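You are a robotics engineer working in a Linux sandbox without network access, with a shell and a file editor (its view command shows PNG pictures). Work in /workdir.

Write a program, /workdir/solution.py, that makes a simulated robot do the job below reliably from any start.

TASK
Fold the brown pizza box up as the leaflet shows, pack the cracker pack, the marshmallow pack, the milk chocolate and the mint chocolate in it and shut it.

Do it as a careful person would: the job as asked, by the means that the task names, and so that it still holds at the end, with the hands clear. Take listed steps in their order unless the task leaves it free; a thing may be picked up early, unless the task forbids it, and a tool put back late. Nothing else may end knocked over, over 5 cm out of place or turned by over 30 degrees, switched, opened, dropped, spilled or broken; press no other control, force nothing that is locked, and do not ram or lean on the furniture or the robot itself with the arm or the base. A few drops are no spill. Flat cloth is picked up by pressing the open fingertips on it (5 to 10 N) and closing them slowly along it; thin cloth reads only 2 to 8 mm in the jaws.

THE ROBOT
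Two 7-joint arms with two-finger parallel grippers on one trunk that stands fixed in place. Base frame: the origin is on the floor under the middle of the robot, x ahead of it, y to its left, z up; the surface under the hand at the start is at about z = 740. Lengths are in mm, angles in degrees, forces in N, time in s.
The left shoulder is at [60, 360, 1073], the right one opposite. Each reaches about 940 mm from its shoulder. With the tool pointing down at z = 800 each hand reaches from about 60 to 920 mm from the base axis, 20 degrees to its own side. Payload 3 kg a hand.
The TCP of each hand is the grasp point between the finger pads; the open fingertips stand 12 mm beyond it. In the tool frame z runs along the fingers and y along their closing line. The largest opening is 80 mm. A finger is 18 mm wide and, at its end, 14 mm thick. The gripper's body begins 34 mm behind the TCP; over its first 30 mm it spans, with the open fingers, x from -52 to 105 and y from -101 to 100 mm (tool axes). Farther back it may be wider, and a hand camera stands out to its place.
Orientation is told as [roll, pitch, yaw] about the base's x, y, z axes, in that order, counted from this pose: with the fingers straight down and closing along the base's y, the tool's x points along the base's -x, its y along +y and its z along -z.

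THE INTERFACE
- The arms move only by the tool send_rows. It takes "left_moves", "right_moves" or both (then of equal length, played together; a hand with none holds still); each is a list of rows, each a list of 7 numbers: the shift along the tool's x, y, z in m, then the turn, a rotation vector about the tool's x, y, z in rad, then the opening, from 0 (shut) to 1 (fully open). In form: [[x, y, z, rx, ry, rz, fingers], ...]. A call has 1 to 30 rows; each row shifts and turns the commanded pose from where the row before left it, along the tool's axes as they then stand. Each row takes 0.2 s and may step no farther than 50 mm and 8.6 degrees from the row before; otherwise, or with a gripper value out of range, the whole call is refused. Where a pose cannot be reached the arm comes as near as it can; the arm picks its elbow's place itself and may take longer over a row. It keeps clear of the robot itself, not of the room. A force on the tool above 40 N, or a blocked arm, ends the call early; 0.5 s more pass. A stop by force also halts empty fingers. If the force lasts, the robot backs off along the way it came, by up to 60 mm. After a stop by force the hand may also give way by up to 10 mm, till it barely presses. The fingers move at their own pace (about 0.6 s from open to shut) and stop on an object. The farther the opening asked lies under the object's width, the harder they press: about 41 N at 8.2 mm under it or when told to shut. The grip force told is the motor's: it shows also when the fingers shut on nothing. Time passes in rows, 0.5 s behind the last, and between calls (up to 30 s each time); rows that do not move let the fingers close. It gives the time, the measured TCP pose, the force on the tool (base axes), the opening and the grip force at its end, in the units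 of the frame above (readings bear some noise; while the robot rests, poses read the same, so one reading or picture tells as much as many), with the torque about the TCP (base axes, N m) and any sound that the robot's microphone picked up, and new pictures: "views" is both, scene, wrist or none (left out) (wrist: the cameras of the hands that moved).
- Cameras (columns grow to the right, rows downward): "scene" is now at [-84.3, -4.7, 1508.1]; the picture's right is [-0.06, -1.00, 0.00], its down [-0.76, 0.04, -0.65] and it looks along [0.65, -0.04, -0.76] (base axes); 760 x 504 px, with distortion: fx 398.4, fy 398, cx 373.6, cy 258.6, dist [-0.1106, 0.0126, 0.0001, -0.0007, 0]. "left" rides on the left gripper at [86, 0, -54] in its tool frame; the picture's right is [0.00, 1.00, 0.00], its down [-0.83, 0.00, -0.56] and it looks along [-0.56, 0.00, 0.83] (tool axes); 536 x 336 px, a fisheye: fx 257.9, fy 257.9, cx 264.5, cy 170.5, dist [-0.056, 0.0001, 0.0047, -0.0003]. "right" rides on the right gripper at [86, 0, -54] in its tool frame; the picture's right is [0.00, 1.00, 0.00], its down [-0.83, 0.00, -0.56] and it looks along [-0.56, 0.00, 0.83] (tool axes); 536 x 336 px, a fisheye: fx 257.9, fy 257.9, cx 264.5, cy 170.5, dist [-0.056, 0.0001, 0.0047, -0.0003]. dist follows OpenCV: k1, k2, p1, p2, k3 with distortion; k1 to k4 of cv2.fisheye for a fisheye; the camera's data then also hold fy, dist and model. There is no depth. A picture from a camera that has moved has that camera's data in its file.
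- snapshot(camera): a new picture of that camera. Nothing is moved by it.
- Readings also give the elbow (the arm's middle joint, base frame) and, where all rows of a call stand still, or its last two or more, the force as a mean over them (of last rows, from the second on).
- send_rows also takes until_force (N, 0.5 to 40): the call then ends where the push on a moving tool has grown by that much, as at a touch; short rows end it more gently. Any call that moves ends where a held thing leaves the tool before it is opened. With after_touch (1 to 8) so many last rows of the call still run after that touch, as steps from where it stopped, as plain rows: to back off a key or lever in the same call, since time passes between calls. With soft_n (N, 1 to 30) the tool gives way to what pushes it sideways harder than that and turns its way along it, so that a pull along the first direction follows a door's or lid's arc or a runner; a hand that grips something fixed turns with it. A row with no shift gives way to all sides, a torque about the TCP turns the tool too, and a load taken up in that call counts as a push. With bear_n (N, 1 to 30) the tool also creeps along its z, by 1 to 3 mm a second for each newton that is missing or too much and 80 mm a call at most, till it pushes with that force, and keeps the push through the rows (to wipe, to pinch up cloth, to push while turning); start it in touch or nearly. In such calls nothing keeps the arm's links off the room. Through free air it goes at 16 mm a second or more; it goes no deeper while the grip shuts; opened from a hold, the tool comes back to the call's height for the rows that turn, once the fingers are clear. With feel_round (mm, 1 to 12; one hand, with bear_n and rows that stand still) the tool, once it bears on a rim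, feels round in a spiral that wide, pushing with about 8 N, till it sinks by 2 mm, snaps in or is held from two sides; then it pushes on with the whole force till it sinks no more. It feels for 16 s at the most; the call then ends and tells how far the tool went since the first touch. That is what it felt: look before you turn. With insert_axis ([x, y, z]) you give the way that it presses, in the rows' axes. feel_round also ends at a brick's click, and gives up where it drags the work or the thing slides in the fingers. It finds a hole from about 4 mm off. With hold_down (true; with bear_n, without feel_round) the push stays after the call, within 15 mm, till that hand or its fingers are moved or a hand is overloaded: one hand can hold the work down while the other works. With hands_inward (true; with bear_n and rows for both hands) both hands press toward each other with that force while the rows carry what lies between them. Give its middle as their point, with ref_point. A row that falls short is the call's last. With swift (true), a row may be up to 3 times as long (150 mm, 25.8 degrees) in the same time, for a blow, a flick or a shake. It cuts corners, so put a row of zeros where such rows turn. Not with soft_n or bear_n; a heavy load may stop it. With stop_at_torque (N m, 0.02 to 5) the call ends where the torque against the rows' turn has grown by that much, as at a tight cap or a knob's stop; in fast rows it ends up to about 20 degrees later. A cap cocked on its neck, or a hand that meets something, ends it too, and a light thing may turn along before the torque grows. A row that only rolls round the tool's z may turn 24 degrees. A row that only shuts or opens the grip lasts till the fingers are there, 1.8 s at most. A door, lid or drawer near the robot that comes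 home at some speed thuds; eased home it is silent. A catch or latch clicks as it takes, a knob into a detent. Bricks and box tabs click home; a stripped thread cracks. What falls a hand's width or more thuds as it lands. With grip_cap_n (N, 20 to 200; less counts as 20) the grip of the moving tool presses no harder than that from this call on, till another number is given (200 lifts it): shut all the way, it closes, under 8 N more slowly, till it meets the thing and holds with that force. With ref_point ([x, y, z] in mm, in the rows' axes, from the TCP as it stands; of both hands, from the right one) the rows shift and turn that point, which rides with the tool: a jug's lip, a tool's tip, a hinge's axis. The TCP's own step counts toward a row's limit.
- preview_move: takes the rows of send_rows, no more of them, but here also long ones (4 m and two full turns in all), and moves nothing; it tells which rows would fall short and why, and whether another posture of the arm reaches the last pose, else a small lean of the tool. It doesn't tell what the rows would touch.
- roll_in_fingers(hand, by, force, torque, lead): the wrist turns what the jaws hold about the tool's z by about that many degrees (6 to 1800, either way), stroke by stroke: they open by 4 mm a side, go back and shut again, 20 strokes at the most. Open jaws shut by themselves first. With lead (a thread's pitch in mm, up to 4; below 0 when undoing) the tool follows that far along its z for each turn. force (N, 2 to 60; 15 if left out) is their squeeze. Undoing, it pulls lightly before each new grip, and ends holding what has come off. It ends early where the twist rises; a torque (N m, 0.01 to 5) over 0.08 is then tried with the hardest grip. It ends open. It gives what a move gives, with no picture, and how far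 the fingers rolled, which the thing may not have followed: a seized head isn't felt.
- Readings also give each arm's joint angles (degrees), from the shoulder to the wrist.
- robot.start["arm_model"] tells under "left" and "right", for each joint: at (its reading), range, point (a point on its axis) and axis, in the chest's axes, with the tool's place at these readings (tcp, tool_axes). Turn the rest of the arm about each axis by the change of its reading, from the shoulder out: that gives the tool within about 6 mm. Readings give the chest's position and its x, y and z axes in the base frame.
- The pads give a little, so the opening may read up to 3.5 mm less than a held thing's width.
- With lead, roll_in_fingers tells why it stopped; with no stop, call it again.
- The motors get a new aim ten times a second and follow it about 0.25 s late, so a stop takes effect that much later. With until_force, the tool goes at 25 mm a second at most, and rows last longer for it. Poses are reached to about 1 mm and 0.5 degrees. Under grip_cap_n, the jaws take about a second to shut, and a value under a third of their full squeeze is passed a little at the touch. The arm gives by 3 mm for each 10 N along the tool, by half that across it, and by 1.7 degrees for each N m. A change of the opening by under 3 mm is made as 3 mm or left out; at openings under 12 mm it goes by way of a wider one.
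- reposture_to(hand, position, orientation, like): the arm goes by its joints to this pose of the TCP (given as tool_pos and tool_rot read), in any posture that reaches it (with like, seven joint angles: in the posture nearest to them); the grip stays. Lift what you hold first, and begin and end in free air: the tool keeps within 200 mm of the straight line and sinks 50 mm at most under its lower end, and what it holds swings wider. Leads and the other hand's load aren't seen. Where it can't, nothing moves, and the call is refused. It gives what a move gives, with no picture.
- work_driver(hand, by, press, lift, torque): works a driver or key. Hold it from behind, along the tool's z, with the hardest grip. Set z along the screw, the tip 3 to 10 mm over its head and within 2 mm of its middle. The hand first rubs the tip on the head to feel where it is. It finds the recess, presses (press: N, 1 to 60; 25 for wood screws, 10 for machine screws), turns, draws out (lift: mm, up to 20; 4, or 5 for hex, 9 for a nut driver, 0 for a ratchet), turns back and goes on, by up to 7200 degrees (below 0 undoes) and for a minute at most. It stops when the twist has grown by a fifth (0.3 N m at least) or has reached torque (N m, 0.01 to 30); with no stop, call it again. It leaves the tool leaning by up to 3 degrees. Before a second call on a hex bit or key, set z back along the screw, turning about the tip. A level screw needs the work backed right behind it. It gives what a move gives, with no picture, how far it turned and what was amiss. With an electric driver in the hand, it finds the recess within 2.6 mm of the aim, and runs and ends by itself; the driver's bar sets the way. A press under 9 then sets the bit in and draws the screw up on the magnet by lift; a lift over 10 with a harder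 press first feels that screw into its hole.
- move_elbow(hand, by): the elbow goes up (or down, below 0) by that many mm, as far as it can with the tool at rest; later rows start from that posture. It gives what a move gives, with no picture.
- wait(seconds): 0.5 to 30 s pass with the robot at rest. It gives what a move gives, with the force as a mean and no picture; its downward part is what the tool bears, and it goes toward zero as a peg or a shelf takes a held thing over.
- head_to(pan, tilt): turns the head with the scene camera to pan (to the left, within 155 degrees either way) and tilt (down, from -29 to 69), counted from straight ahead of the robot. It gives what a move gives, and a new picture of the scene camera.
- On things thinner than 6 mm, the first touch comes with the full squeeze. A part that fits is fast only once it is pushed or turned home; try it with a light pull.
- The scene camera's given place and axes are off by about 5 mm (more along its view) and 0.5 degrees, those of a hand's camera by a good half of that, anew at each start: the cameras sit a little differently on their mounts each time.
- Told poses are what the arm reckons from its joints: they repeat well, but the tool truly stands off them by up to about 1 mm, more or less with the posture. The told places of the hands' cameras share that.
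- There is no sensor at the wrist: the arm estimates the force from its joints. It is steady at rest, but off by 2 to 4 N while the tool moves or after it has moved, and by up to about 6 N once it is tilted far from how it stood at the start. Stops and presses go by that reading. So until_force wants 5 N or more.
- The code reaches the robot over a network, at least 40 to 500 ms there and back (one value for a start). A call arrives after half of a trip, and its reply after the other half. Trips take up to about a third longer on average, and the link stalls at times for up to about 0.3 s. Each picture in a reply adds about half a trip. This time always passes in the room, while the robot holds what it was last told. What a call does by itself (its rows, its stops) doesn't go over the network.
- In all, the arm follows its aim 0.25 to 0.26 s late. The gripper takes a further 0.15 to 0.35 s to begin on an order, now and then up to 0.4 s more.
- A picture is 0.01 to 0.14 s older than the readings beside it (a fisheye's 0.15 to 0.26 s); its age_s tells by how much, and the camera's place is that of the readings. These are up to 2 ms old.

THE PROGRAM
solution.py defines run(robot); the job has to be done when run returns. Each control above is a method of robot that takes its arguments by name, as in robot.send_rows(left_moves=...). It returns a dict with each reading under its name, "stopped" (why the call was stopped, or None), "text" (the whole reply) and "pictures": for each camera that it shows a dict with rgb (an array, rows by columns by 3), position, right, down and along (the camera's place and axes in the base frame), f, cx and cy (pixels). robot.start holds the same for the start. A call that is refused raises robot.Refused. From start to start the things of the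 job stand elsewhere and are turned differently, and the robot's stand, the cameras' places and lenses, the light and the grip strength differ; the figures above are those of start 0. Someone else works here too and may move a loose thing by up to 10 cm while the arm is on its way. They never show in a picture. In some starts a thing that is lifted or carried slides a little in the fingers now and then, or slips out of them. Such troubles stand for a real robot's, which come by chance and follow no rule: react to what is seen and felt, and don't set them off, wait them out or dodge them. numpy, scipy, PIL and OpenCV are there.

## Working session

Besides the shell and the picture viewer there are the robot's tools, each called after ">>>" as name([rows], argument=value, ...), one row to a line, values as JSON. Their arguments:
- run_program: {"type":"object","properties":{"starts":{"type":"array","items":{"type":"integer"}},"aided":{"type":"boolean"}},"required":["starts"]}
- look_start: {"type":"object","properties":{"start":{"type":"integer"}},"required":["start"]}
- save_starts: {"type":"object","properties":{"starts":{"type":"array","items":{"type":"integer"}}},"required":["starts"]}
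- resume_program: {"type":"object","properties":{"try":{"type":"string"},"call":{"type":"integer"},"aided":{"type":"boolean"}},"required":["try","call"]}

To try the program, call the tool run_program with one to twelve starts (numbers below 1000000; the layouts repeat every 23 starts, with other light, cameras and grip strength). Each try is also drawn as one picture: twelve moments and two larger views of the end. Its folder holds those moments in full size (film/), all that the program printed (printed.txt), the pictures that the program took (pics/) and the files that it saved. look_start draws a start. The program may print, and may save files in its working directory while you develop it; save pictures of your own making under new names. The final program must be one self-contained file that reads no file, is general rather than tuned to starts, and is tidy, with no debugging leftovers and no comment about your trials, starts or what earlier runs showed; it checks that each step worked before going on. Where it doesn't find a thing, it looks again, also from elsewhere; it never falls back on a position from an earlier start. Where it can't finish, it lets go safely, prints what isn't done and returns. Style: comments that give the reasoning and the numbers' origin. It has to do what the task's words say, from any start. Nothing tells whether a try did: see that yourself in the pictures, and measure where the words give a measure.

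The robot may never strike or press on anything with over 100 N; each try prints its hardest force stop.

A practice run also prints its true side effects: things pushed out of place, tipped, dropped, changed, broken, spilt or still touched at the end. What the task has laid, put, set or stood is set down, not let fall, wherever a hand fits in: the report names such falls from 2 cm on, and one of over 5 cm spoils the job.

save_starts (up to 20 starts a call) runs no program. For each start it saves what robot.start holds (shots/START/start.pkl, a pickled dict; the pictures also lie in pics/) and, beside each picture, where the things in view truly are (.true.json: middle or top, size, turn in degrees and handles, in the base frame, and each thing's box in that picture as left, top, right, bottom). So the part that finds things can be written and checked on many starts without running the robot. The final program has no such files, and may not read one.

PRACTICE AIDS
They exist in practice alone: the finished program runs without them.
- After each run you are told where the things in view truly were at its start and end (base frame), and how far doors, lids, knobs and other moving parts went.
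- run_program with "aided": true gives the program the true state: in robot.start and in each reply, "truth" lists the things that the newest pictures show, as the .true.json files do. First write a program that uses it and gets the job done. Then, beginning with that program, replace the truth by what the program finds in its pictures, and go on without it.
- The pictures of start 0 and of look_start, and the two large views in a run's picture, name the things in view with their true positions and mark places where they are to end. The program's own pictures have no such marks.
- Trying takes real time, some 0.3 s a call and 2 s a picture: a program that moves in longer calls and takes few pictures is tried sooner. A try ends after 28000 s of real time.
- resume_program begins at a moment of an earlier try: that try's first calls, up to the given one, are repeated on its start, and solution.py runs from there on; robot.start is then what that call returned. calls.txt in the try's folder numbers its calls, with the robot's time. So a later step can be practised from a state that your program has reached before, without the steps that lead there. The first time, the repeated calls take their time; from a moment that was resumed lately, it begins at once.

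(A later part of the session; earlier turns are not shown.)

```bash
cd /workdir && wc -l dev/p*.py && cat dev/p0.py dev/p2.py
```

```text
    73 dev/p0.py
   298 dev/p1.py
   271 dev/p1_old.py
   103 dev/p1b.py
   155 dev/p2.py
   149 dev/p2_047.py
   248 dev/p3.py
   207 dev/p3_047.py
   819 dev/p4.py
   675 dev/p4_047.py
  2998 total
"""Folds a flat pizza box blank, packs four packs into it and shuts it.

Lengths are in mm, angles in degrees, forces in N.  The "box frame" has its origin on the table under
the middle of the box's floor, x to the box's right, y toward the lid and z up.
"""
import functools
import itertools
import math
import re
from collections import namedtuple

import cv2
import numpy as np
from scipy.optimize import least_squares
from scipy.spatial import ConvexHull
from scipy.spatial.transform import Rotation

X, Y, Z = np.eye(3)
HANDS = ('left', 'right')
SIDE = {'left': -1, 'right': 1}     # sign of the box's x on which each hand works
TABLE_Z = 740
Pose = namedtuple('Pose', 'p R opening')        # of a hand: its TCP, its axes and its jaws


class Trouble(Exception):
    """A step did not come out as it should."""


def vec(*values):
    return np.array(values, float)


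def unit(v):
    return v / np.linalg.norm(v, axis=-1, keepdims=True)


def sin(deg):
    return np.sin(np.radians(deg))


def cos(deg):
    return np.cos(np.radians(deg))


def turn(axis, deg):
    return Rotation.from_rotvec(axis * math.radians(deg)).as_matrix()


def wrap(deg, period=360):
    return (deg + period / 2) % period - period / 2


class Frame:
    """An upright frame on the table: its origin and the direction of its x axis."""

    def __init__(self, x, y, z, yaw):
        self.origin, self.yaw, self.axes = vec(x, y, z), yaw, turn(Z, yaw)

    def out(self, points):
        return self.origin + np.asarray(points, float) @ self.axes.T

    def into(self, points):
        return (np.asarray(points, float) - self.origin) @ self.axes

    def pose(self, pose):
        return Pose(self.out(pose.p), self.axes @ pose.R, pose.opening)

    def moved(self, dx, dy, dyaw):
        return Frame(*self.out((dx, dy, 0)), self.yaw + dyaw)

    def toward(self, other, share):
        return Frame(*self.origin + share * (other.origin - self.origin), self.yaw + share * wrap(other.yaw - self.yaw))



# ---------------------------------------------------------------------------------------------------
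# The arms
# ---------------------------------------------------------------------------------------------------
TIP = 12                            # the fingertips stand this far beyond the TCP
FINGER_X, FINGER_Y = 9, 14          # half a finger's width, and its thickness at the tip
DOWN = np.diag([-1.0, 1.0, -1.0])   # the tool's axes at the orientation [0, 0, 0]
SHOULDER = {hand: vec(60, -360 * k, 1073) for hand, k in SIDE.items()}
# From the arm model: upper arm and forearm span 719 mm, the wrist's middle lies 210 mm behind the TCP and
# 88 mm beside the tool's axis, and joint 7 turns from -209 to 119.
STRETCH = 705


class Slip(Trouble):
    """What the jaws held has left them."""


def hand_at(tip, along, camera, opening=0):
    """The pose with the middle of the fingertips at tip, the fingers along a direction and the camera to a side."""
    z = unit(along)
    x = unit(camera - z * (z @ camera))
    return Pose(np.asarray(tip, float) - TIP * z, np.array([x, np.cross(z, x), z]).T, opening)


def corner_at(point, outward, lean=0, camera=1):
    """Shut fingers whose lower edge is at the point, ready to push against outward.  The hand leans outward by
    lean; its camera is on the outer side (1) or the inner one (-1)."""
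    across = outward * cos(lean) - Z * sin(lean)
    return hand_at(point + FINGER_X * across, -Z * cos(lean) - outward * sin(lean), camera * across)


def raised(pose, up):
    return pose._replace(p=pose.p + up * Z)


def drawn_back(pose, distance):
    return pose._replace(p=pose.p - distance * pose.R[:, 2])


def reach_of(hand, pose):
    """How far the arm has to span for the pose (p may be many points), and about where its joint 7 then stands."""
    x, y, z = np.moveaxis((SHOULDER[hand] - pose.p) @ pose.R, -1, 0)
    twist = wrap(45 - SIDE[hand] * np.degrees(np.arctan2(y, x)), 360) - 45
    beyond, radius = twist - np.clip(twist, -203, 113), np.hypot(x, y)
    return np.sqrt((z + 210) ** 2 + radius ** 2 + 88 ** 2 - 2 * 88 * radius * cos(beyond)), twist


class Arms:
    """Moves the hands through poses in the base frame.  Keeps the commanded poses, from which rows count."""

    def __init__(self, robot):
        self.robot, self.reply, self.clicks = robot, robot.start, 0
        self.carrying = None            # the hand that holds a pack
        self.aim = {hand: self.measured(hand) for hand in HANDS}

    def measured(self, hand):
        R = Rotation.from_euler('xyz', self.reply[hand + '_tool_rot'], degrees=True).as_matrix() @ DOWN
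        return Pose(vec(*self.reply[hand + '_tool_pos']), R, self.opening(hand))

    def opening(self, hand):
        return self.reply[hand + '_opening']

    def force(self, hand):
        return vec(*self.reply[hand + '_contact_force'])

    def note(self, reply):
        self.reply = reply
        self.clicks += reply['text'].count('click')

    def wait(self, seconds):
        self.note(self.robot.wait(seconds=seconds))

    def take_measured(self, hand):
        self.aim[hand] = self.measured(hand)._replace(opening=self.aim[hand].opening)

    def reposture(self, hand, pose, elbow_out=True):
        """Goes to a pose in free air, in a set posture: rows alone let the posture drift.  With the elbows out
        and low, both hands can work close together.  Says whether the robot could do it."""
        span, twist = reach_of(hand, pose)
        x, y, _ = pose.p - SHOULDER[hand]
        bearing, elbow = SIDE[hand] * math.degrees(math.atan2(y, x)), min(250 - span / 4, 150)
        like = ([bearing - 80, 35, 88, elbow, -42, 55, twist + 30] if elbow_out else
                [bearing, span / 4 - 112, 0, elbow, 0, 50, twist])
        rpy = Rotation.from_matrix(pose.R @ DOWN).as_euler('xyz', degrees=True)
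        try:
            self.note(self.robot.reposture_to(hand=hand, position=pose.p.tolist(), orientation=rpy.tolist(),
                                              like=[float(angle) for angle in like]))
        except self.robot.Refused:
            return False
        self.take_measured(hand)
        return not self.reply['stopped']

    def track(self, paths, step=40, rows=1):
        """Cuts straight moves through the poses into rows of at most step mm and 8 degrees, alike for both hands."""
        tracks, last = {hand: [] for hand in paths}, self.aim
        for poses in zip(*paths.values()):
            goals = dict(zip(paths, poses))
            shifts = {h: goal.p - last[h].p for h, goal in goals.items()}
            turns = {h: Rotation.from_matrix(last[h].R.T @ goal.R) for h, goal in goals.items()}
            n = math.ceil(max(rows, *(np.linalg.norm(s) / step for s in shifts.values()),
                              *(math.degrees(t.magnitude()) / 8 for t in turns.values())) - 1e-6)
            for h, goal in goals.items():
                tracks[h] += [Pose(last[h].p + shifts[h] * k / n,
                                   last[h].R @ Rotation.from_rotvec(turns[h].as_rotvec() * k / n).as_matrix(),
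                                   goal.opening) for k in range(1, n + 1)]
            last = goals
        return tracks

    def send(self, tracks, **options):
        """One call.  Gives the number of the row in which it was stopped, or 0."""
        for hand, track in tracks.items():
            options[hand + '_moves'] = [
                [*(a.R.T @ (b.p - a.p) / 1000).tolist(), *Rotation.from_matrix(a.R.T @ b.R).as_rotvec().tolist(),
                 float(np.clip(b.opening / 80, 0, 1))] for a, b in zip([self.aim[hand]] + track, track)]
        self.note(self.robot.send_rows(**options))
        self.aim.update({hand: track[-1] for hand, track in tracks.items()})
        stopped = self.reply['stopped']
        for hand in HANDS:
            if stopped or hand + ' hand out of reach' in self.reply['text']:
                self.take_measured(hand)
        # No pack is under 30 mm wide.  Card that snaps over between the jaws is told as a loss too, but is none.
        if self.carrying and ('held thing' in (stopped or '') or self.opening(self.carrying) < 10):
            self.carrying = None
            raise Slip('the pack slipped out')
        row = re.search(r'row (\d+)', stopped or '')
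        return int(row[1]) if row else int(bool(stopped))

    def move(self, paths, step=40, rows=1, **options):
        """Moves the hands through their lists of poses.  A brief peak of force stops the robot and makes both
        hands give way; they then rejoin their paths a little before that row.  A third stop is a real obstacle."""
        tracks, stops = self.track(paths, step, rows), 0
        goals = {hand: track[-1] for hand, track in tracks.items()}
        while any(tracks.values()):
            before = dict(self.aim)
            row = self.send({hand: track[:30] for hand, track in tracks.items()}, **options)
            if row:
                stops += 0.5 if 'held thing' in self.reply['stopped'] else 1
                if stops >= 3:
                    raise Trouble(self.reply['stopped'])
                length = len(max(tracks.values(), key=len))
                tracks = {h: ([before[h]] + tracks.get(h, [before[h]] * length))[max(row - 3, 0):] for h in HANDS}
                rejoin = self.track({hand: track[:1] for hand, track in tracks.items()}, step=6)
                tracks = {hand: rejoin[hand] + track[1:] for hand, track in tracks.items()}
            else:
                rest = {hand: track[30:] for hand, track in tracks.items()}
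                tracks = self.track(rest, 45)
        if any(np.linalg.norm(self.aim[hand].p - goal.p) > 1 for hand, goal in goals.items()):
            self.send({hand: track[:30] for hand, track in self.track({h: [g] for h, g in goals.items()}, step).items()})
            if any(np.linalg.norm(self.aim[hand].p - goal.p) > 8 for hand, goal in goals.items()):
                raise Trouble('a pose is out of reach')

    def lower(self, hand, pose, force):
        """Goes to the pose unless it meets this force on the way.  Says whether it got there."""
        return not self.send(self.track({hand: [pose]}, step=5), until_force=force)
```

```bash
cd /workdir && cat dev/p3.py
```

```text
# ---------------------------------------------------------------------------------------------------
# Room on the table.  The table's frame has its origin at the near corner, x toward the back and y to the left.
# ---------------------------------------------------------------------------------------------------
DEPTH = 530                         # the leaflet stands at the back of the table, 575 mm from the front edge
Grasp = namedtuple('Grasp', 'hand pose width plain')        # the pose is told in the pack's frame


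def on_table(table, points):
    """How far the points lie inside the table's edges."""
    return table.into(points)[..., :2].min(-1)


def block(frame, half_width, front, back, height):
    return frame.moved(0, (front + back) / 2, 0), (2 * half_width, back - front, height)


def standing_box(frame):
    """What stands up of the box once its walls, wings and flap are folded."""
    return [block(frame, 82, -87, 87, 51), block(frame, 78, 87, FLAP_Y + 30, 42)]


def walls_around(frame):
    """The same for a pack that lies in the box or on its lid.  The walls are made thick toward the outside, so that
    none passes between the points by which a hand is tested."""
    sides = [block(frame.moved(k * 96, 0, 0), 20, -87, FLAP_Y, 51) for k in (-1, 1)]
    return sides + [block(frame, 82, y, y + depth, 51) for y, depth in ((-116, 40), (78, 20), (FLAP_Y, 40))]


def top_at(point, blocks):
    """The height of the topmost block under the point, or the table's."""
    return max([TABLE_Z] + [frame.origin[2] + size[2] for frame, size in blocks
                            if (abs(frame.into(point))[:2] < vec(*size[:2]) / 2).all()])


def clearance(points, blocks):
    """The distance of each point from the nearest block: (the frame under its middle, its size)."""
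    gaps = [np.linalg.norm((abs(frame.into(points)) - vec(*size) / (2, 2, 1)).clip(0), axis=-1) for frame, size in blocks]
    return np.min(gaps + [np.full(points.shape[:-1], 100.0)], 0)


def footprint(name):
    length, width, _ = PACKS[name]
    return np.array([(x * length / 2, y * width / 2, 0) for x in np.linspace(-1, 1, 5) for y in (-1, 0, 1)])


def hand_points(pose):
    """Points on the fingers, which flare to 28 mm, and on the underside of the gripper's body and its camera."""
    fingers = [(x, k * (pose.opening / 2 + y), z) for x in (-FINGER_X, FINGER_X) for k in (-1, 1)
               for y, z in ((0, TIP), (FINGER_Y, TIP), (28, -8))]
    body = [(x, y, z) for x in (-31, 31) for y in range(-100, 101, 25) for z in (-34, -70)]
    return pose.p + np.array(fingers + body + [(-52, 0, -34), (-52, 0, -70), (105, 0, -40)]) @ pose.R.T


@functools.cache
def ways_to_grasp(name):
    """(cost, pose in the pack's frame, width between the jaws), the cheapest first.  A plain grasp, from straight above
    across the middle, costs nothing.  The others lean, take the pack by an end or askew, and so reach 140 mm farther."""
    ways = []
    for quarter, lean, end, skew, tilt in itertools.product(
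            range(4), (0, 15, 30, 45, -15, -25), (0, 0.7, 1, -0.7, -1), (0, 12, -12, 25, -25), (0, 10, -10)):
        length, width = PACKS[name][:2][::-1 if quarter % 2 else 1]
        between = width / cos(skew) + 2 * FINGER_X * abs(sin(skew))
        if between > 75 or end * lean < 0:
            continue
        place = Frame(0, 0, 0, 90 * quarter).moved(-end * (length / 2 - 1 - width / 2 * abs(sin(skew))), 0, skew)
        R = turn(X, tilt) @ turn(Y, -lean) @ np.diag([1.0, -1.0, -1.0])
        # Upright fingertips end a third of the way up the pack; leaning ones keep 4 mm off the table.
        tip = max(PACKS[name][2] / 3, 4 + FINGER_X * abs(sin(lean)) + (between / 2 + 20) * abs(sin(tilt)))
        cost = abs(lean) / 12 + 3 * abs(end) + abs(skew) / 6 + abs(tilt) / 2.5 + max(0, between - 60) / 2.5
        ways.append((cost, place.pose(Pose((tip + TIP * cos(lean)) * Z, R, min(80, between + 18))), width))
    return sorted(ways, key=lambda way: way[0])


def best_grasp(name, pack, blocks):
    """The cheapest grasp that an arm reaches and that keeps the hand off the blocks, with its cost."""
    best = math.inf, None
    for cost, local, width in ways_to_grasp(name):
        if cost > best[0]:
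            break
        pose = pack.pose(local)
        for hand in HANDS:
            span, twist = reach_of(hand, pose)
            # The left hand is the one that packs, and its joint 7 stands at -45 to 45 over the box.
            total = cost + 0.8 * max(0, span - STRETCH + 5) + (hand == 'right') + abs(twist) / 500
            if span < 716 and total < best[0] and clearance(hand_points(pose), blocks).min() > 2:
                best = total, Grasp(hand, local, width, cost == 0 and hand == 'left' and span < STRETCH + 3)
    return best


def free_spot(name, pack, grasp, table, keep_off, others, later):
    """Where to lay the pack: off the blocks keep_off, with room for the hand among the others, and where the left hand
    can take it plainly among the blocks that stand later."""
    shifts = grid(Frame(0, 0, 0, 0), np.arange(300, 850, 8), np.arange(-250, 700, 8)).reshape(-1, 1, 3)
    shifts = shifts[(on_table(table, shifts) > 30)[:, 0] & (table.into(shifts)[:, 0, 0] < DEPTH - 50)]
    plain = ways_to_grasp(name)[0][1]
    best = math.inf, None
    for angle in (0, 30, -30, 60, -60, 90, -90):
        frame = Frame(0, 0, TABLE_Z, pack.yaw + angle)
        outline, held = frame.out(footprint(name)) + shifts, frame.pose(grasp.pose)
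        room = np.minimum(clearance(outline, keep_off + others), on_table(table, outline)).min(1)
        hand = np.minimum(clearance(hand_points(held) + shifts, others).min(1),
                          clearance(hand_points(frame.pose(plain)) + shifts, later).min(1))
        span, twist = reach_of(grasp.hand, held._replace(p=held.p + shifts[:, 0]))
        turned = twist - reach_of(grasp.hand, pack.pose(grasp.pose))[1]
        distance = np.linalg.norm((shifts[:, 0] - SHOULDER['left'])[:, :2], axis=1)
        cost = ((14 - room).clip(0) + (8 - hand).clip(0) - room.clip(0, 35) / 15
                + (span - STRETCH).clip(0) + (420 - span).clip(0) + (abs(twist + 45) - 150).clip(0) + (abs(turned) - 150).clip(0)
                + (distance - 765).clip(0) / 4 + np.linalg.norm((shifts[:, 0] - pack.origin)[:, :2], axis=1) / 120 + abs(angle) / 90)
        if cost.min() < best[0]:
            best = cost.min(), Frame(*shifts[cost.argmin(), 0, :2], TABLE_Z, frame.yaw)
    return best


def place_box(table, poses, supported, overhanging=(), near=None):
    """The box frame at which the arms reach these (hand, pose), the supported points (x, y, margin) lie on the
    table and the overhanging ones beyond it.  Best is square to the robot, a little to the right of its middle."""
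    shifts = grid(Frame(0, 0, 0, 0), np.arange(420, 620, 3), np.arange(-280, 140, 3)).reshape(-1, 3)
    best = math.inf, None
    for yaw in np.arange(-125, -84, 5) if near is None else near.yaw + np.arange(-25, 26, 5):
        frame = Frame(0, 0, TABLE_Z, yaw)
        cost = np.linalg.norm(shifts - (480, -115, 0), axis=1) / 50 + abs(yaw + 90) / 4
        if near is not None:
            cost += np.linalg.norm((shifts - near.origin)[:, :2], axis=1) / 25 + abs(yaw - near.yaw) / 4
        for hand, pose in poses:
            pose = frame.pose(pose)
            pose = pose._replace(p=pose.p + shifts)
            # An arm follows less closely when nearly stretched.  Nearer than 360 mm to its own shoulder,
            # it swings its wrist inward, toward the other one.
            span = reach_of(hand, pose)[0]
            cost += (span - STRETCH + 10).clip(0) + (span - STRETCH + 30).clip(0) / 10
            cost += (table.into(pose.p)[:, 0] - DEPTH + 30).clip(0)
            cost += (360 - np.linalg.norm((pose.p - SHOULDER[hand])[:, :2], axis=1)).clip(0)
        for sign, points in ((1, supported), (-1, overhanging)):
            for x, y, margin in points:
                cost += (margin - sign * on_table(table, frame.out((x, y, 0)) + shifts)).clip(0)
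        if cost.min() < best[0]:
            best = cost.min(), Frame(*shifts[cost.argmin(), :2], TABLE_Z, yaw)
    return best[1]


def apart(a, b, lever=200):
    """How far two frames are apart, with their turn counted at this distance."""
    return np.linalg.norm(a.origin - b.origin) + lever * abs(math.radians(wrap(a.yaw - b.yaw)))


def between_frames(a, b, step):
    return [a.toward(b, share) for share in np.linspace(0, 1, int(apart(a, b) / step) + 2)]


# ---------------------------------------------------------------------------------------------------
# Poses at the box, in the box frame
# ---------------------------------------------------------------------------------------------------
SIDE_Y, WING_Y = 25, 227            # where the fingers push: the flat blank balances at the first


def lookout(hand):
    """High over the hand's own side; its camera then sees the whole box."""
    return hand_at((SIDE[hand] * 130, 40, 220), -Z, SIDE[hand] * X, 80)


def edge_grip(hand, frame, y, tilt):
    """Shut fingers on the table against the side edge of the blank, leaning by tilt toward their shoulder."""
    outward, point = SIDE[hand] * X, vec(SIDE[hand] * (FLOOR_X + WALL), y, 0)
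    pose = corner_at(point, outward, -3)
    Q = turn(unit(np.cross(Z, frame.into(SHOULDER[hand]) - point)), tilt)
    pose = Pose(point + Q @ (pose.p - point), Q @ pose.R, 0)
    return raised(pose, -(pose.p + pose.R @ vec(0, 0, TIP))[2] + abs(pose.R[2, :2]) @ (FINGER_X, FINGER_Y))


def edge_grips(frame):
    """The grip on both edges that is nearest to the point of balance and in reach, and its y."""
    for y, tilt in ((SIDE_Y, 0), (SIDE_Y, 6), (-40, 6), (-100, 6), (-100, 12), (-100, 17)):
        grips = {hand: edge_grip(hand, frame, y, 0) for hand in HANDS}
        for hand in HANDS:
            if reach_of(hand, frame.pose(grips[hand]))[0] > STRETCH - 8:
                grips[hand] = edge_grip(hand, frame, y, tilt)
        if all(reach_of(hand, frame.pose(grip))[0] < STRETCH - 8 for hand, grip in grips.items()):
            break
    return grips, y


class Rims:
    """The two sides, the two wings or the flap, and the poses of the fingers that fold them.  The creases lie hinge
    away from the point middle.  Each is bent to peak degrees for hold seconds, and springs back to 0.57 of that."""

    def __init__(self, names, middle, hinge, width, peak, hold, enough):
        self.names, self.middle, self.hinge, self.width = names, middle, hinge, width
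        self.peak, self.hold, self.enough = peak, hold, enough
        self.pair, self.edge, self.foot = len(names) == 2, hinge + width, (hinge + HALF, 8, 0)
        self.outward = {hand: PANELS[name][3] for hand, name in names.items()}
        self.level = dict.fromkeys(names, 0)

    def finger(self, hand, x, z, lean=-6):
        way = self.outward[hand]
        return corner_at(self.middle + x * way + (z + self.level[hand]) * Z, way, lean, 1 if self.pair else -1)

    def behind(self, angle):
        """x, z and lean for a finger behind a rim at this angle.  Up to the upright its side pushes the rim's edge,
        11.5 mm above its tip; beyond that its corner pushes the rim's face."""
        along = self.width - (angle >= 90) * np.interp(angle, (90, 140), (11.5, 7.5))
        x, z = self.hinge + along * cos(angle) + HALF * sin(angle), HALF + along * sin(angle) - HALF * cos(angle)
        if angle < 90:
            return x, max(z - 11.5, 1), 0
        return x, z, min(0.4 * (angle - 90), 20) if self.pair else -3


def on_lid(back, lid, along, inside=0.0):
    """The point so far along the lid from its crease and so far off its inner side, at these two crease angles."""
    slope = back + lid
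    return vec(0, FLOOR_Y + BACK * cos(back) + along * cos(slope) - inside * sin(slope),
               HALF + BACK * sin(back) + along * sin(slope) + inside * cos(slope))


def on_flap(back, lid, flap, along, inside=0.0):
    slope = back + lid + flap
    return on_lid(back, lid, LID) + along * vec(0, cos(slope), sin(slope)) + inside * vec(0, -sin(slope), cos(slope))


def rear_finger_at(point, lean=0):
    """The wide open right hand with the tip of its rear pad at the point; the front finger is lower by lean."""
    return hand_at(point - 40 * vec(0, cos(lean), sin(lean)), vec(0, sin(lean), -cos(lean)), X, 80)


def backstop(x, y, z):
    """The left hand's shut fingers behind the back wall, leaning out of the right hand's way."""
    return corner_at(vec(x, y + FINGER_X, z), vec(-sin(40), cos(40), 0), 35)


def front_clamp(x=0, z=10, lean=0, opening=30):
    """The left hand astride the finished front wall."""
    return hand_at((x, -80.5, z), -Z * cos(lean) + X * sin(lean), -X, opening)


def plan_places(table):
    """Where the box is to lie for its walls, for its flap, and for packing and shutting."""
    squeezes = [(h, corner_at(vec(SIDE[h] * x, y, 0), SIDE[h] * X, -6)) for h in HANDS for x, y in ((131, SIDE_Y), (119, WING_Y))]
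    ears = [(h, hand_at((SIDE[h] * x, y, 31), -Z, SIDE[h] * X)) for h in HANDS for x, y in ((79, -123), (125, -75))]
    # The front wall is lifted from beyond the table's edge, while its crease lies on the table.
    walls = place_box(table, squeezes + ears, [(0, -FLOOR_Y, 20), (-131, SIDE_Y, 10), (131, SIDE_Y, 10)],
                      [(x, TIP_Y + 7, 14) for x in (-FINGER_Y, 0, FINGER_Y)])
    flap = [('right', corner_at(vec(0, FLAP_Y + RIM + 5, 0), Y, -6, -1)), ('left', front_clamp())]
    shut = [('right', hand_at((0, FLAP_Y + 13, 16), -Z, X)), ('right', rear_finger_at(vec(0, -20, 50))),
            ('left', backstop(-25, 100, 32))]
    corners = [(-FLOOR_X, -87, 10), (FLOOR_X, -87, -25)]        # the left one gets pressed down
    flap_place = place_box(table, flap, [(0, -50, 5), (0, FLAP_Y + RIM, 30)], near=walls)
    return walls, flap_place, place_box(table, shut, corners, near=flap_place)
```

```bash
cd /workdir && sed -n 1,420p dev/p4.py
```

```text
# ---------------------------------------------------------------------------------------------------
# The job
# ---------------------------------------------------------------------------------------------------
# Where each pack goes, in this order: x, y, the direction of its length and the height of its underside.  The floor
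# has no room for all four and the fingers, so the chocolates lie on the big packs, 43 mm high under a lid at 46.
# Then its bounds, which keep it clear of the wings (x = 73), the flap (y = -72), the ears and the other packs.
Place = namedtuple('Place', 'x y yaw level half_width front back')
PLACES = {'cracker pack': Place(0, 45, 0, 3, 70, 13.5, 78), 'marshmallow pack': Place(0, -26, 90, 3, 38, -69, 18),
          'milk chocolate': Place(0, 45, 0, 25, 70, 13.5, 78), 'mint chocolate': Place(0, -26, 90, 27, 70, -69, 78)}
OVER_WALLS = 64                     # the walls are 50 mm high, and a pack may sag in the jaws
SHUT = {'back': 87, 'lid': 93, 'flap': 86}
SPRUNG = {'back': 50, 'lid': 50, 'flap': 55}        # a lid whose flap has not caught
ASIDE = {hand: Pose(vec(470, -400 * k, TABLE_Z + 300), DOWN, 80) for hand, k in SIDE.items()}


class Job:
    def __init__(self, robot):
        self.robot, self.arms = robot, Arms(robot)
        self.mounts = {camera: np.zeros(6) for camera in ('scene', *HANDS)}
        self.card = {}              # the card's colour in each camera
        self.box = self.table = self.places = None
        self.folds = {}             # the angle of each crease that is not flat
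        self.packs = {}             # the frame under each pack
        self.packed = set()
        self.views = []

    def insist(self, act, has_worked, goes=3):
        """Repeats a step till it is seen to have worked.  Each go starts from what the last look showed."""
        for _ in range(goes):
            try:
                act()
            except Trouble as trouble:
                print(f'Letting go, since {trouble}.')
                self.let_go()
            if has_worked():
                return
        raise Trouble(f'it did not work in {goes} goes')

    # ---- Moving ----

    def go(self, hand, *poses, **options):
        """One hand through poses in the box frame."""
        self.arms.move({hand: [self.box.pose(pose) for pose in poses]}, **options)

    def go_together(self, hands, at, *points, **options):
        """The hands through the poses at(hand, *point) in the box frame."""
        self.arms.move({hand: [self.box.pose(at(hand, *point)) for point in points] for hand in hands}, **options)

    def rise(self, hands, height):
        lifts = {hand: TABLE_Z + height - self.arms.aim[hand].p[2] for hand in hands}
        self.arms.move({hand: [raised(self.arms.aim[hand], up)] for hand, up in lifts.items() if up > 1})

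    def fly(self, hand, pose, elbow_out=True):
        """To a high pose in the base frame, well above all that lies on the table."""
        self.rise([hand], 160)
        if not self.arms.reposture(hand, pose, elbow_out):
            # A long turn of the wrist may be refused; by way of the hand's place at the side it is two short ones.
            self.rise([hand], 260)
            self.arms.reposture(hand, ASIDE[hand], False)
            if not self.arms.reposture(hand, pose, elbow_out):
                self.arms.move({hand: [pose]})

    def stand_aside(self, *hands):
        """Out of the other hand's way and of the scene camera's view."""
        for hand in hands:
            if np.linalg.norm(self.arms.aim[hand].p - ASIDE[hand].p) > 5:
                self.fly(hand, ASIDE[hand], elbow_out=False)

    def let_go(self):
        """Sets down a pack, opens both hands wide, since folded card springs after them, and draws them out."""
        hand, self.arms.carrying = self.arms.carrying, None
        if hand:
            self.arms.lower(hand, raised(self.arms.aim[hand], TABLE_Z + 18 - self.arms.aim[hand].p[2]), 10)
        opened = {hand: self.arms.aim[hand]._replace(opening=80) for hand in HANDS}
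        self.arms.move({hand: [pose] for hand, pose in opened.items()}, rows=3, grip_cap_n=200)
        self.arms.move({hand: [drawn_back(pose, 50 * (pose.p[2] < TABLE_Z + 200))] for hand, pose in opened.items()}, 10)

    def feel_table(self, poses):
        """How much higher to aim poses whose fingertips touch the table by reckoning, so that they truly do.  The
        reckoning is off by up to 1.7 mm and a stretched arm stays 2 mm above its aim: too much for card of 3 mm."""
        def heights():
            return {hand: self.arms.measured(hand).p[2] - self.box.pose(pose).p[2] for hand, pose in poses.items()}

        self.go_together(poses, lambda hand, up: raised(poses[hand], up), (4.5,), step=20)
        lag = {hand: height - 4.5 for hand, height in heights().items()}
        self.go_together(poses, lambda hand, up: raised(poses[hand], up - lag[hand]), (-1.3,), step=0.7)
        if max(heights().values()) > 2.5:
            raise Trouble('a finger came down on the card')
        # A finger beyond the table's edge feels nothing.
        return {hand: max(height, -0.5) - lag[hand] for hand, height in heights().items()}

    def check_pinch(self, hands, thickness=3):
        if any(abs(self.arms.opening(hand) - thickness) > 1 + thickness / 4 for hand in hands):
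            raise Trouble('the jaws do not hold the card')

    def clamp(self, pose, thickness=9.5):
        """The left hand takes a wall; the finished front wall has three layers."""
        self.go('left', drawn_back(pose, 90), drawn_back(pose, 60))
        self.go('left', pose, step=15)
        self.go('left', pose._replace(opening=0), rows=2)
        self.check_pinch(['left'], thickness)

    def drag(self, pose, goal):
        self.arms.move({'left': [frame.pose(pose._replace(opening=0)) for frame in between_frames(self.box, goal, 10)[1:]]})
        self.box = goal

    def keep_place(self, place, anyway=False):
        """Brings the box back if it has got far from the place where the arms reach it."""
        if anyway or apart(self.box, place, 100) > 35:
            if self.angle('left side') > 70:
                pose = hand_at((-FLOOR_X, 0, 20), -Z, -Y, 34)
                self.clamp(pose, 3)
                self.drag(pose, place)
                self.go('left', pose, rows=2)
            elif max(map(self.angle, PANELS)) < 10:
                self.carry(place)
            self.look()

    # ---- Seeing ----

    def view(self, camera):
        return View(camera, self.robot.snapshot(camera=camera)['pictures'][camera], self.mounts[camera])

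    def find_blank(self):
        """Finds the flat blank with the scene camera, turning the head if need be."""
        self.stand_aside(*HANDS)
        for pan, tilt in ((-5, 50), (-25, 55), (15, 45)):
            self.robot.head_to(pan=pan, tilt=tilt)
            scene = self.view('scene')
            frame = search_box([scene], Frame(550, -50, TABLE_Z, -90), {}, 300, range(-120, 121, 3))
            frame, _, counts = fit_box([scene], frame, {}, reach=12)
            if share_met(counts) > 0.4:
                return scene, frame
        raise Trouble('the blank is nowhere to be seen')

    def calibrate(self, frame):
        """The cameras sit up to 11 mm off their told places.  Two views from each hand, turned 120 degrees against
        each other, tell these errors apart from the blank's place."""
        x, y, _ = frame.out((0, 40, 0))
        views = []
        for ahead, yaw in ((-80, 30), (60, 150)):
            poses = {hand: Pose(vec(min(x, 560) + ahead, y - 170 * k, TABLE_Z + 190), turn(Z, k * yaw) @ DOWN, 80)
                     for hand, k in SIDE.items()}
            if views:
                self.arms.move({hand: [pose] for hand, pose in poses.items()})
            else:
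                for hand, pose in poses.items():
                    self.fly(hand, pose)
            self.arms.wait(0.5)
            views += [self.view(hand) for hand in HANDS]
        frame = search_box(views, frame, {}, 120, range(-30, 31, 2))
        mounts = {hand: np.zeros(6) for hand in HANDS}
        for reach in (12, 7):
            frame, _, counts = fit_box(views, frame, {}, mounts=mounts, reach=reach)
        self.mounts.update(mounts)
        return views, frame, share_met(counts)

    def survey(self):
        """Calibrates the cameras on the blank and finds the table's corner and the packs."""
        for _ in range(3):
            self.mounts = {camera: np.zeros(6) for camera in self.mounts}
            scene, rough = self.find_blank()
            views, self.box, share = self.calibrate(rough)
            if share < 0.5 or apart(rough, self.box) > 40:      # hidden, or moved between the pictures
                continue
            self.mounts['scene'][:3] = (self.box.origin - rough.origin) @ scene.told_axes
            scene.remount(self.mounts['scene'])
            self.box, _, _ = fit_box(views + [scene], self.box, {}, mounts=self.mounts)
            self.card = {view.name: card_colour(view, self.box) for view in views + [scene]}
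            self.table = next(filter(None, (find_table(view, self.box) for view in [scene] + views)), None)
            if self.table:
                self.places = plan_places(self.table)
                self.find_packs(PACKS, scene)
                return
        raise Trouble('the blank or the table was not made out')

    def find_packs(self, names, scene=None):
        """Seeks the packs all over the table: with the scene camera, then from above with the left hand's."""
        missing = list(names)
        for spot in (None, (520, 150), (700, 250), (680, -30)):
            if spot:
                self.fly('left', Pose(vec(*spot, TABLE_Z + 240), turn(Z, -30) @ DOWN, 80), elbow_out=False)
                view = self.view('left')
            elif scene:
                view = scene
            else:
                self.stand_aside(*HANDS)
                view = self.view('scene')
            for name in list(missing):
                found = find_pack(view, self.card[view.name], name, Frame(680, 50, TABLE_Z, 0), 420, 2)
                if found:
                    self.packs[name] = Frame(*found.origin[:2], top_at(found.origin, self.supports()), found.yaw)
                    missing.remove(name)
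            if not missing:
                return
            self.stand_aside('right')
        raise Trouble('not found: ' + ', '.join(missing))

    def see_packs(self, hand):
        """Brings up to date the loose packs near the hand's camera.  Gives the names of those that it sees.
        One picture does not tell a pack's height, so it is taken to lie on whatever is under it."""
        view, supports, seen = self.view(hand), self.supports(), []
        levels = sorted({TABLE_Z} | {frame.origin[2] + size[2] for frame, size in supports})
        for name in self.packs.keys() - self.packed:
            last = self.packs[name]
            for level in levels:
                found = find_pack(view, self.card[hand], name, Frame(*last.origin[:2], level, last.yaw), 170)
                if found and np.linalg.norm((found.origin - view.eye)[:2]) < 220 and top_at(found.origin, supports) == level:
                    self.packs[name] = Frame(*found.origin, last.yaw + wrap(found.yaw - last.yaw, 180))
                    seen.append(name)
                    break
        return seen

    def look(self, hands=HANDS, others=()):
        """Takes the hands to their lookouts and finds the box anew."""
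        self.stand_aside(*set(HANDS) - set(hands))
        self.rise(hands, 120)
        goals = {hand: self.box.pose(lookout(hand)) for hand in hands}
        # A hand that is out of reach of its lookout looks from as near to it as it gets.
        for hand, goal in goals.items():
            while reach_of(hand, goals[hand])[0] > STRETCH - 20:
                goals[hand] = goal._replace(p=goals[hand].p + 10 * unit((SHOULDER[hand] - goal.p) * (1, 1, 0)))
        self.arms.move({hand: [goal._replace(R=self.arms.aim[hand].R)] for hand, goal in goals.items()})
        for hand, goal in goals.items():
            self.fly(hand, goal)
        self.views = [self.view(hand) for hand in hands]
        self.locate(others)

    def locate(self, others):
        """Fits the box to the views, with its creases as reckoned or, where that fits better, as in one of the others.
        The right model meets over half of the marks, a wrong one about a fifth."""
        def share(fit):
            return share_met(fit[2])

        states = [{**self.folds, **state} for state in ({}, *others)]
        fits = [fit_box(self.views, self.box, folds) for folds in states]
        if max(map(share, fits)) < 0.4:
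            fits += [fit_box(self.views, search_box(self.views, self.box, folds, 120, range(-45, 46, 2)), folds)
                     for folds in states]
        if max(map(share, fits)) < 0.25:
            raise Trouble('the box is not to be seen')
        self.box, self.folds, _ = max(fits, key=share)

    def angle(self, name):
        return self.folds.get(name, 0)

    def measure(self, name, unclear=None):
        """A crease's angle in the last views.  Where they do not show it, it is taken as unclear, or as reckoned."""
        angle, quality = measure_fold(self.views, self.box, self.folds, name, range(0, 112, 3))
        if quality > 0.25:
            self.box, self.folds, _ = fit_box(self.views, self.box, {**self.folds, name: angle}, [name], reach=3)
        elif unclear is not None:
            self.folds[name] = unclear
        return self.angle(name)

    # ---- Taking packs ----

    def supports(self):
        """What a pack may lie on besides the table: the floor and the lid of the folded box, and what is packed."""
        card = [block(self.box, FLOOR_X, -FLOOR_Y, FLAP_Y, 2 * HALF)] if self.folds else []
        return card + [(self.packs[name], PACKS[name]) for name in self.packed]

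    def blocks_beside(self, name):
        return [(frame, PACKS[other]) for other, frame in self.packs.items() if other != name]

    def blocks_now(self, name):
        if not self.folds:
            return self.blocks_beside(name)
        inside = top_at(self.packs[name].origin, self.supports()) > TABLE_Z
        return self.blocks_beside(name) + (walls_around if inside else standing_box)(self.box)

    def blocks_later(self, name):
        """What will be in the hand's way when the packs go in."""
        return self.blocks_beside(name) + standing_box(self.box if self.folds else self.places[2])

    def grasp_for(self, name):
        return best_grasp(name, self.packs[name], self.blocks_now(name))

    def lies_handy(self, name):
        grasp = best_grasp(name, self.packs[name], self.blocks_later(name))[1]
        return grasp and grasp.plain

    def spot_for(self, name, grasp, keep_off):
        return free_spot(name, self.packs[name], grasp, self.table, keep_off, self.blocks_now(name), self.blocks_later(name))

    def held_frame(self, grasp):
        """The frame under a pack that is in this grasp."""
        aim = self.arms.aim[grasp.hand]
        axes = aim.R @ grasp.pose.R.T
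        return Frame(*aim.p - axes @ grasp.pose.p, math.degrees(math.atan2(axes[1, 0], axes[0, 0])))

    def pick(self, name):
        """Looks at the pack from above its grasp, takes it and checks the jaws.  Gives the grasp."""
        for _ in range(8):
            grasp, before = self.grasp_for(name)[1], self.packs[name]
            if not grasp:
                raise Trouble('there is no way to take the ' + name)
            hand, above = grasp.hand, raised(before.pose(grasp.pose), 85)
            self.stand_aside(*set(HANDS) - {hand})
            if apart(self.held_frame(grasp), before, 100) > 100 or abs(self.arms.aim[hand].p[2] - above.p[2]) > 10:
                self.fly(hand, raised(above, 70), elbow_out=False)
            self.arms.move({hand: [above]}, 20)
            if name not in self.see_packs(hand):
                self.find_packs([name])
            elif apart(before, self.packs[name], 40) < 8:       # else the grasp is chosen anew
                pose = self.packs[name].pose(grasp.pose)
                self.arms.move({hand: [raised(pose, 32)]}, 15)
                if self.arms.lower(hand, pose, 12):
                    self.arms.move({hand: [pose._replace(opening=0)]}, grip_cap_n=20)
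                    # The pads give by up to 3.5 mm.  Jaws that stay 6 mm wider have met a corner.
                    if grasp.width - 5 < self.arms.opening(hand) < max(pose.opening - 12, grasp.width + 6):
                        self.arms.carrying = hand
                        return grasp
                    self.arms.move({hand: [pose]}, rows=2)
        raise Trouble(f'the {name} could not be taken')

    def lay_aside(self, name, grasp, keep_off):
        """Lays the pack where it is out of the way and easy to take, lifting it no more than its way needs."""
        start = self.packs[name] = self.held_frame(grasp)
        goal, others = self.spot_for(name, grasp, keep_off)[1], self.blocks_now(name)
        way, held = between_frames(start, goal, 25), grasp.pose._replace(opening=0)
        low = np.concatenate([frame.out(np.vstack([footprint(name), hand_points(grasp.pose)])) for frame in way[1:-1] or way])
        up = next((up for up in (6, 31) if clearance(low + up * Z, others).min() > 3), OVER_WALLS)
        self.arms.move({grasp.hand: [raised(start.pose(held), up)]}, 8)
        self.arms.move({grasp.hand: [raised(frame.pose(held), up) for frame in way[1:]]})
        self.arms.move({grasp.hand: [raised(goal.pose(held), 6)]}, 10)
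        self.arms.lower(grasp.hand, raised(goal.pose(held), 0.3), 10)

    def lay_in(self, name, grasp):
        """Brings the pack down to its place in the box.  Says whether it got there, or sat up on an edge."""
        place, held = PLACES[name], grasp.pose._replace(opening=0)
        # A pack is the same either way round; the hand goes in with its camera to the left or the front.
        goal = self.box.moved(place.x, place.y, place.yaw).pose(held._replace(R=DOWN))
        self.arms.move({'left': [self.arms.aim['left']._replace(p=vec(*self.arms.aim['left'].p[:2], goal.p[2] + OVER_WALLS))]}, 12)
        self.arms.move({'left': [raised(goal, OVER_WALLS)]}, 25)
        self.arms.lower('left', raised(goal, place.level), 10)
        return self.arms.aim['left'].p[2] - goal.p[2] < place.level + 9

    def move_pack(self, name, keep_off, into_box=False):
        """Takes a pack, lays it in the box or, where that cannot be done, aside, and sees where it has come to lie."""
        grasp = self.pick(name)
        try:
            if not (into_box and grasp.plain and self.lay_in(name, grasp)):
                self.lay_aside(name, grasp, keep_off)
        except Slip:
            print(f'The {name} slipped out.')
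        hand, self.packs[name], self.arms.carrying = grasp.hand, self.held_frame(grasp), None
        opened = self.arms.aim[hand]._replace(opening=min(80, max(grasp.width, self.arms.opening(hand)) + 7))
        self.arms.move({hand: [opened]}, rows=3)
        self.arms.move({hand: [raised(opened, 45)]}, 12)
        self.arms.move({hand: [raised(opened, 85)._replace(opening=80)]}, grip_cap_n=200)
        if name not in self.see_packs(hand):
            self.find_packs([name])

    # ---- Setting out ----

    def work_room(self):
        """All that the blank and the fingers will sweep over from now on."""
        walls, flap, shut = self.places
        y = edge_grips(self.box)[1]
        blocks = [block(walls, 153, SIDE_Y - 16, SIDE_Y + 16, 50), block(walls, 141, WING_Y - 16, WING_Y + 16, 50)]
        for frame in between_frames(self.box, walls, 18):
            blocks += [block(frame, *part, 50) for part in (
                (127, -140, 140), (80, -187, FLAP_Y + RIM), (115, LID_Y, FLAP_Y), (153, y - 16, y + 16))]
        return blocks + [block(frame, 85, -90, FLAP_Y + RIM + 25, 50)
                         for frame in between_frames(walls, flap, 25) + between_frames(flap, shut, 25)]

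    def clear_packs(self):
        """Moves each pack that is in the way of the folding or cannot be taken plainly, the easiest first."""
        room = self.work_room()
        for _ in range(12):
            to_move = {}
            for name, frame in self.packs.items():
                if not self.lies_handy(name) or clearance(frame.out(footprint(name)), room).min() < 7:
                    cost, grasp = self.grasp_for(name)
                    to_move[name] = cost + (self.spot_for(name, grasp, room)[0] if grasp else 0)
            if not to_move:
                return
            name = min(to_move, key=to_move.get)
            if to_move[name] == math.inf:       # hemmed in: its nearest neighbour has to go first
                name = min(set(self.packs) - {name}, key=lambda other: apart(self.packs[other], self.packs[name], 0))
            self.move_pack(name, room)
        raise Trouble('no room was found for the packs')

    def carry(self, goal):
        """Holds the flat blank between two fingertips on its side edges and brings it to the goal."""
        grips, _ = edge_grips(self.box)

        def at(hand, out, up):
            return raised(grips[hand]._replace(p=grips[hand].p + SIDE[hand] * out * X), up + level[hand])

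        level = dict.fromkeys(HANDS, 0)
        self.go_together(HANDS, at, (6.5, 60))
        level = self.feel_table({hand: at(hand, 6.5, 0) for hand in HANDS})
        self.go_together(HANDS, at, (6.5, 0.7), step=2)
        # 2.5 mm into each edge gives about 7 N: enough to lift it, a third of what buckles the sides.
        self.go_together(HANDS, at, (-2.5, 0.7), step=1.5)
        self.go_together(HANDS, at, (-2.5, 5.7), step=2)
        self.arms.move({hand: [frame.pose(at(hand, -2.5, 5.7)) for frame in between_frames(self.box, goal, 16)[1:]]
                        for hand in HANDS})
        self.box = goal
        self.go_together(HANDS, at, (-2.5, 1), step=2)
        self.go_together(HANDS, at, (6.5, 1), step=3)

    def set_out(self):
        """Clears the packs away and lays the blank square in front of the robot, its front end over the edge."""
        def act():
            self.clear_packs()
            planned = self.box
            self.look()
            if apart(self.box, planned) < 15:       # else other packs may now be in its way
                self.carry(self.places[0])

        def has_worked():
            self.look()
            return apart(self.box, self.places[0], 100) < 9

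        self.insist(act, has_worked, 5)
```

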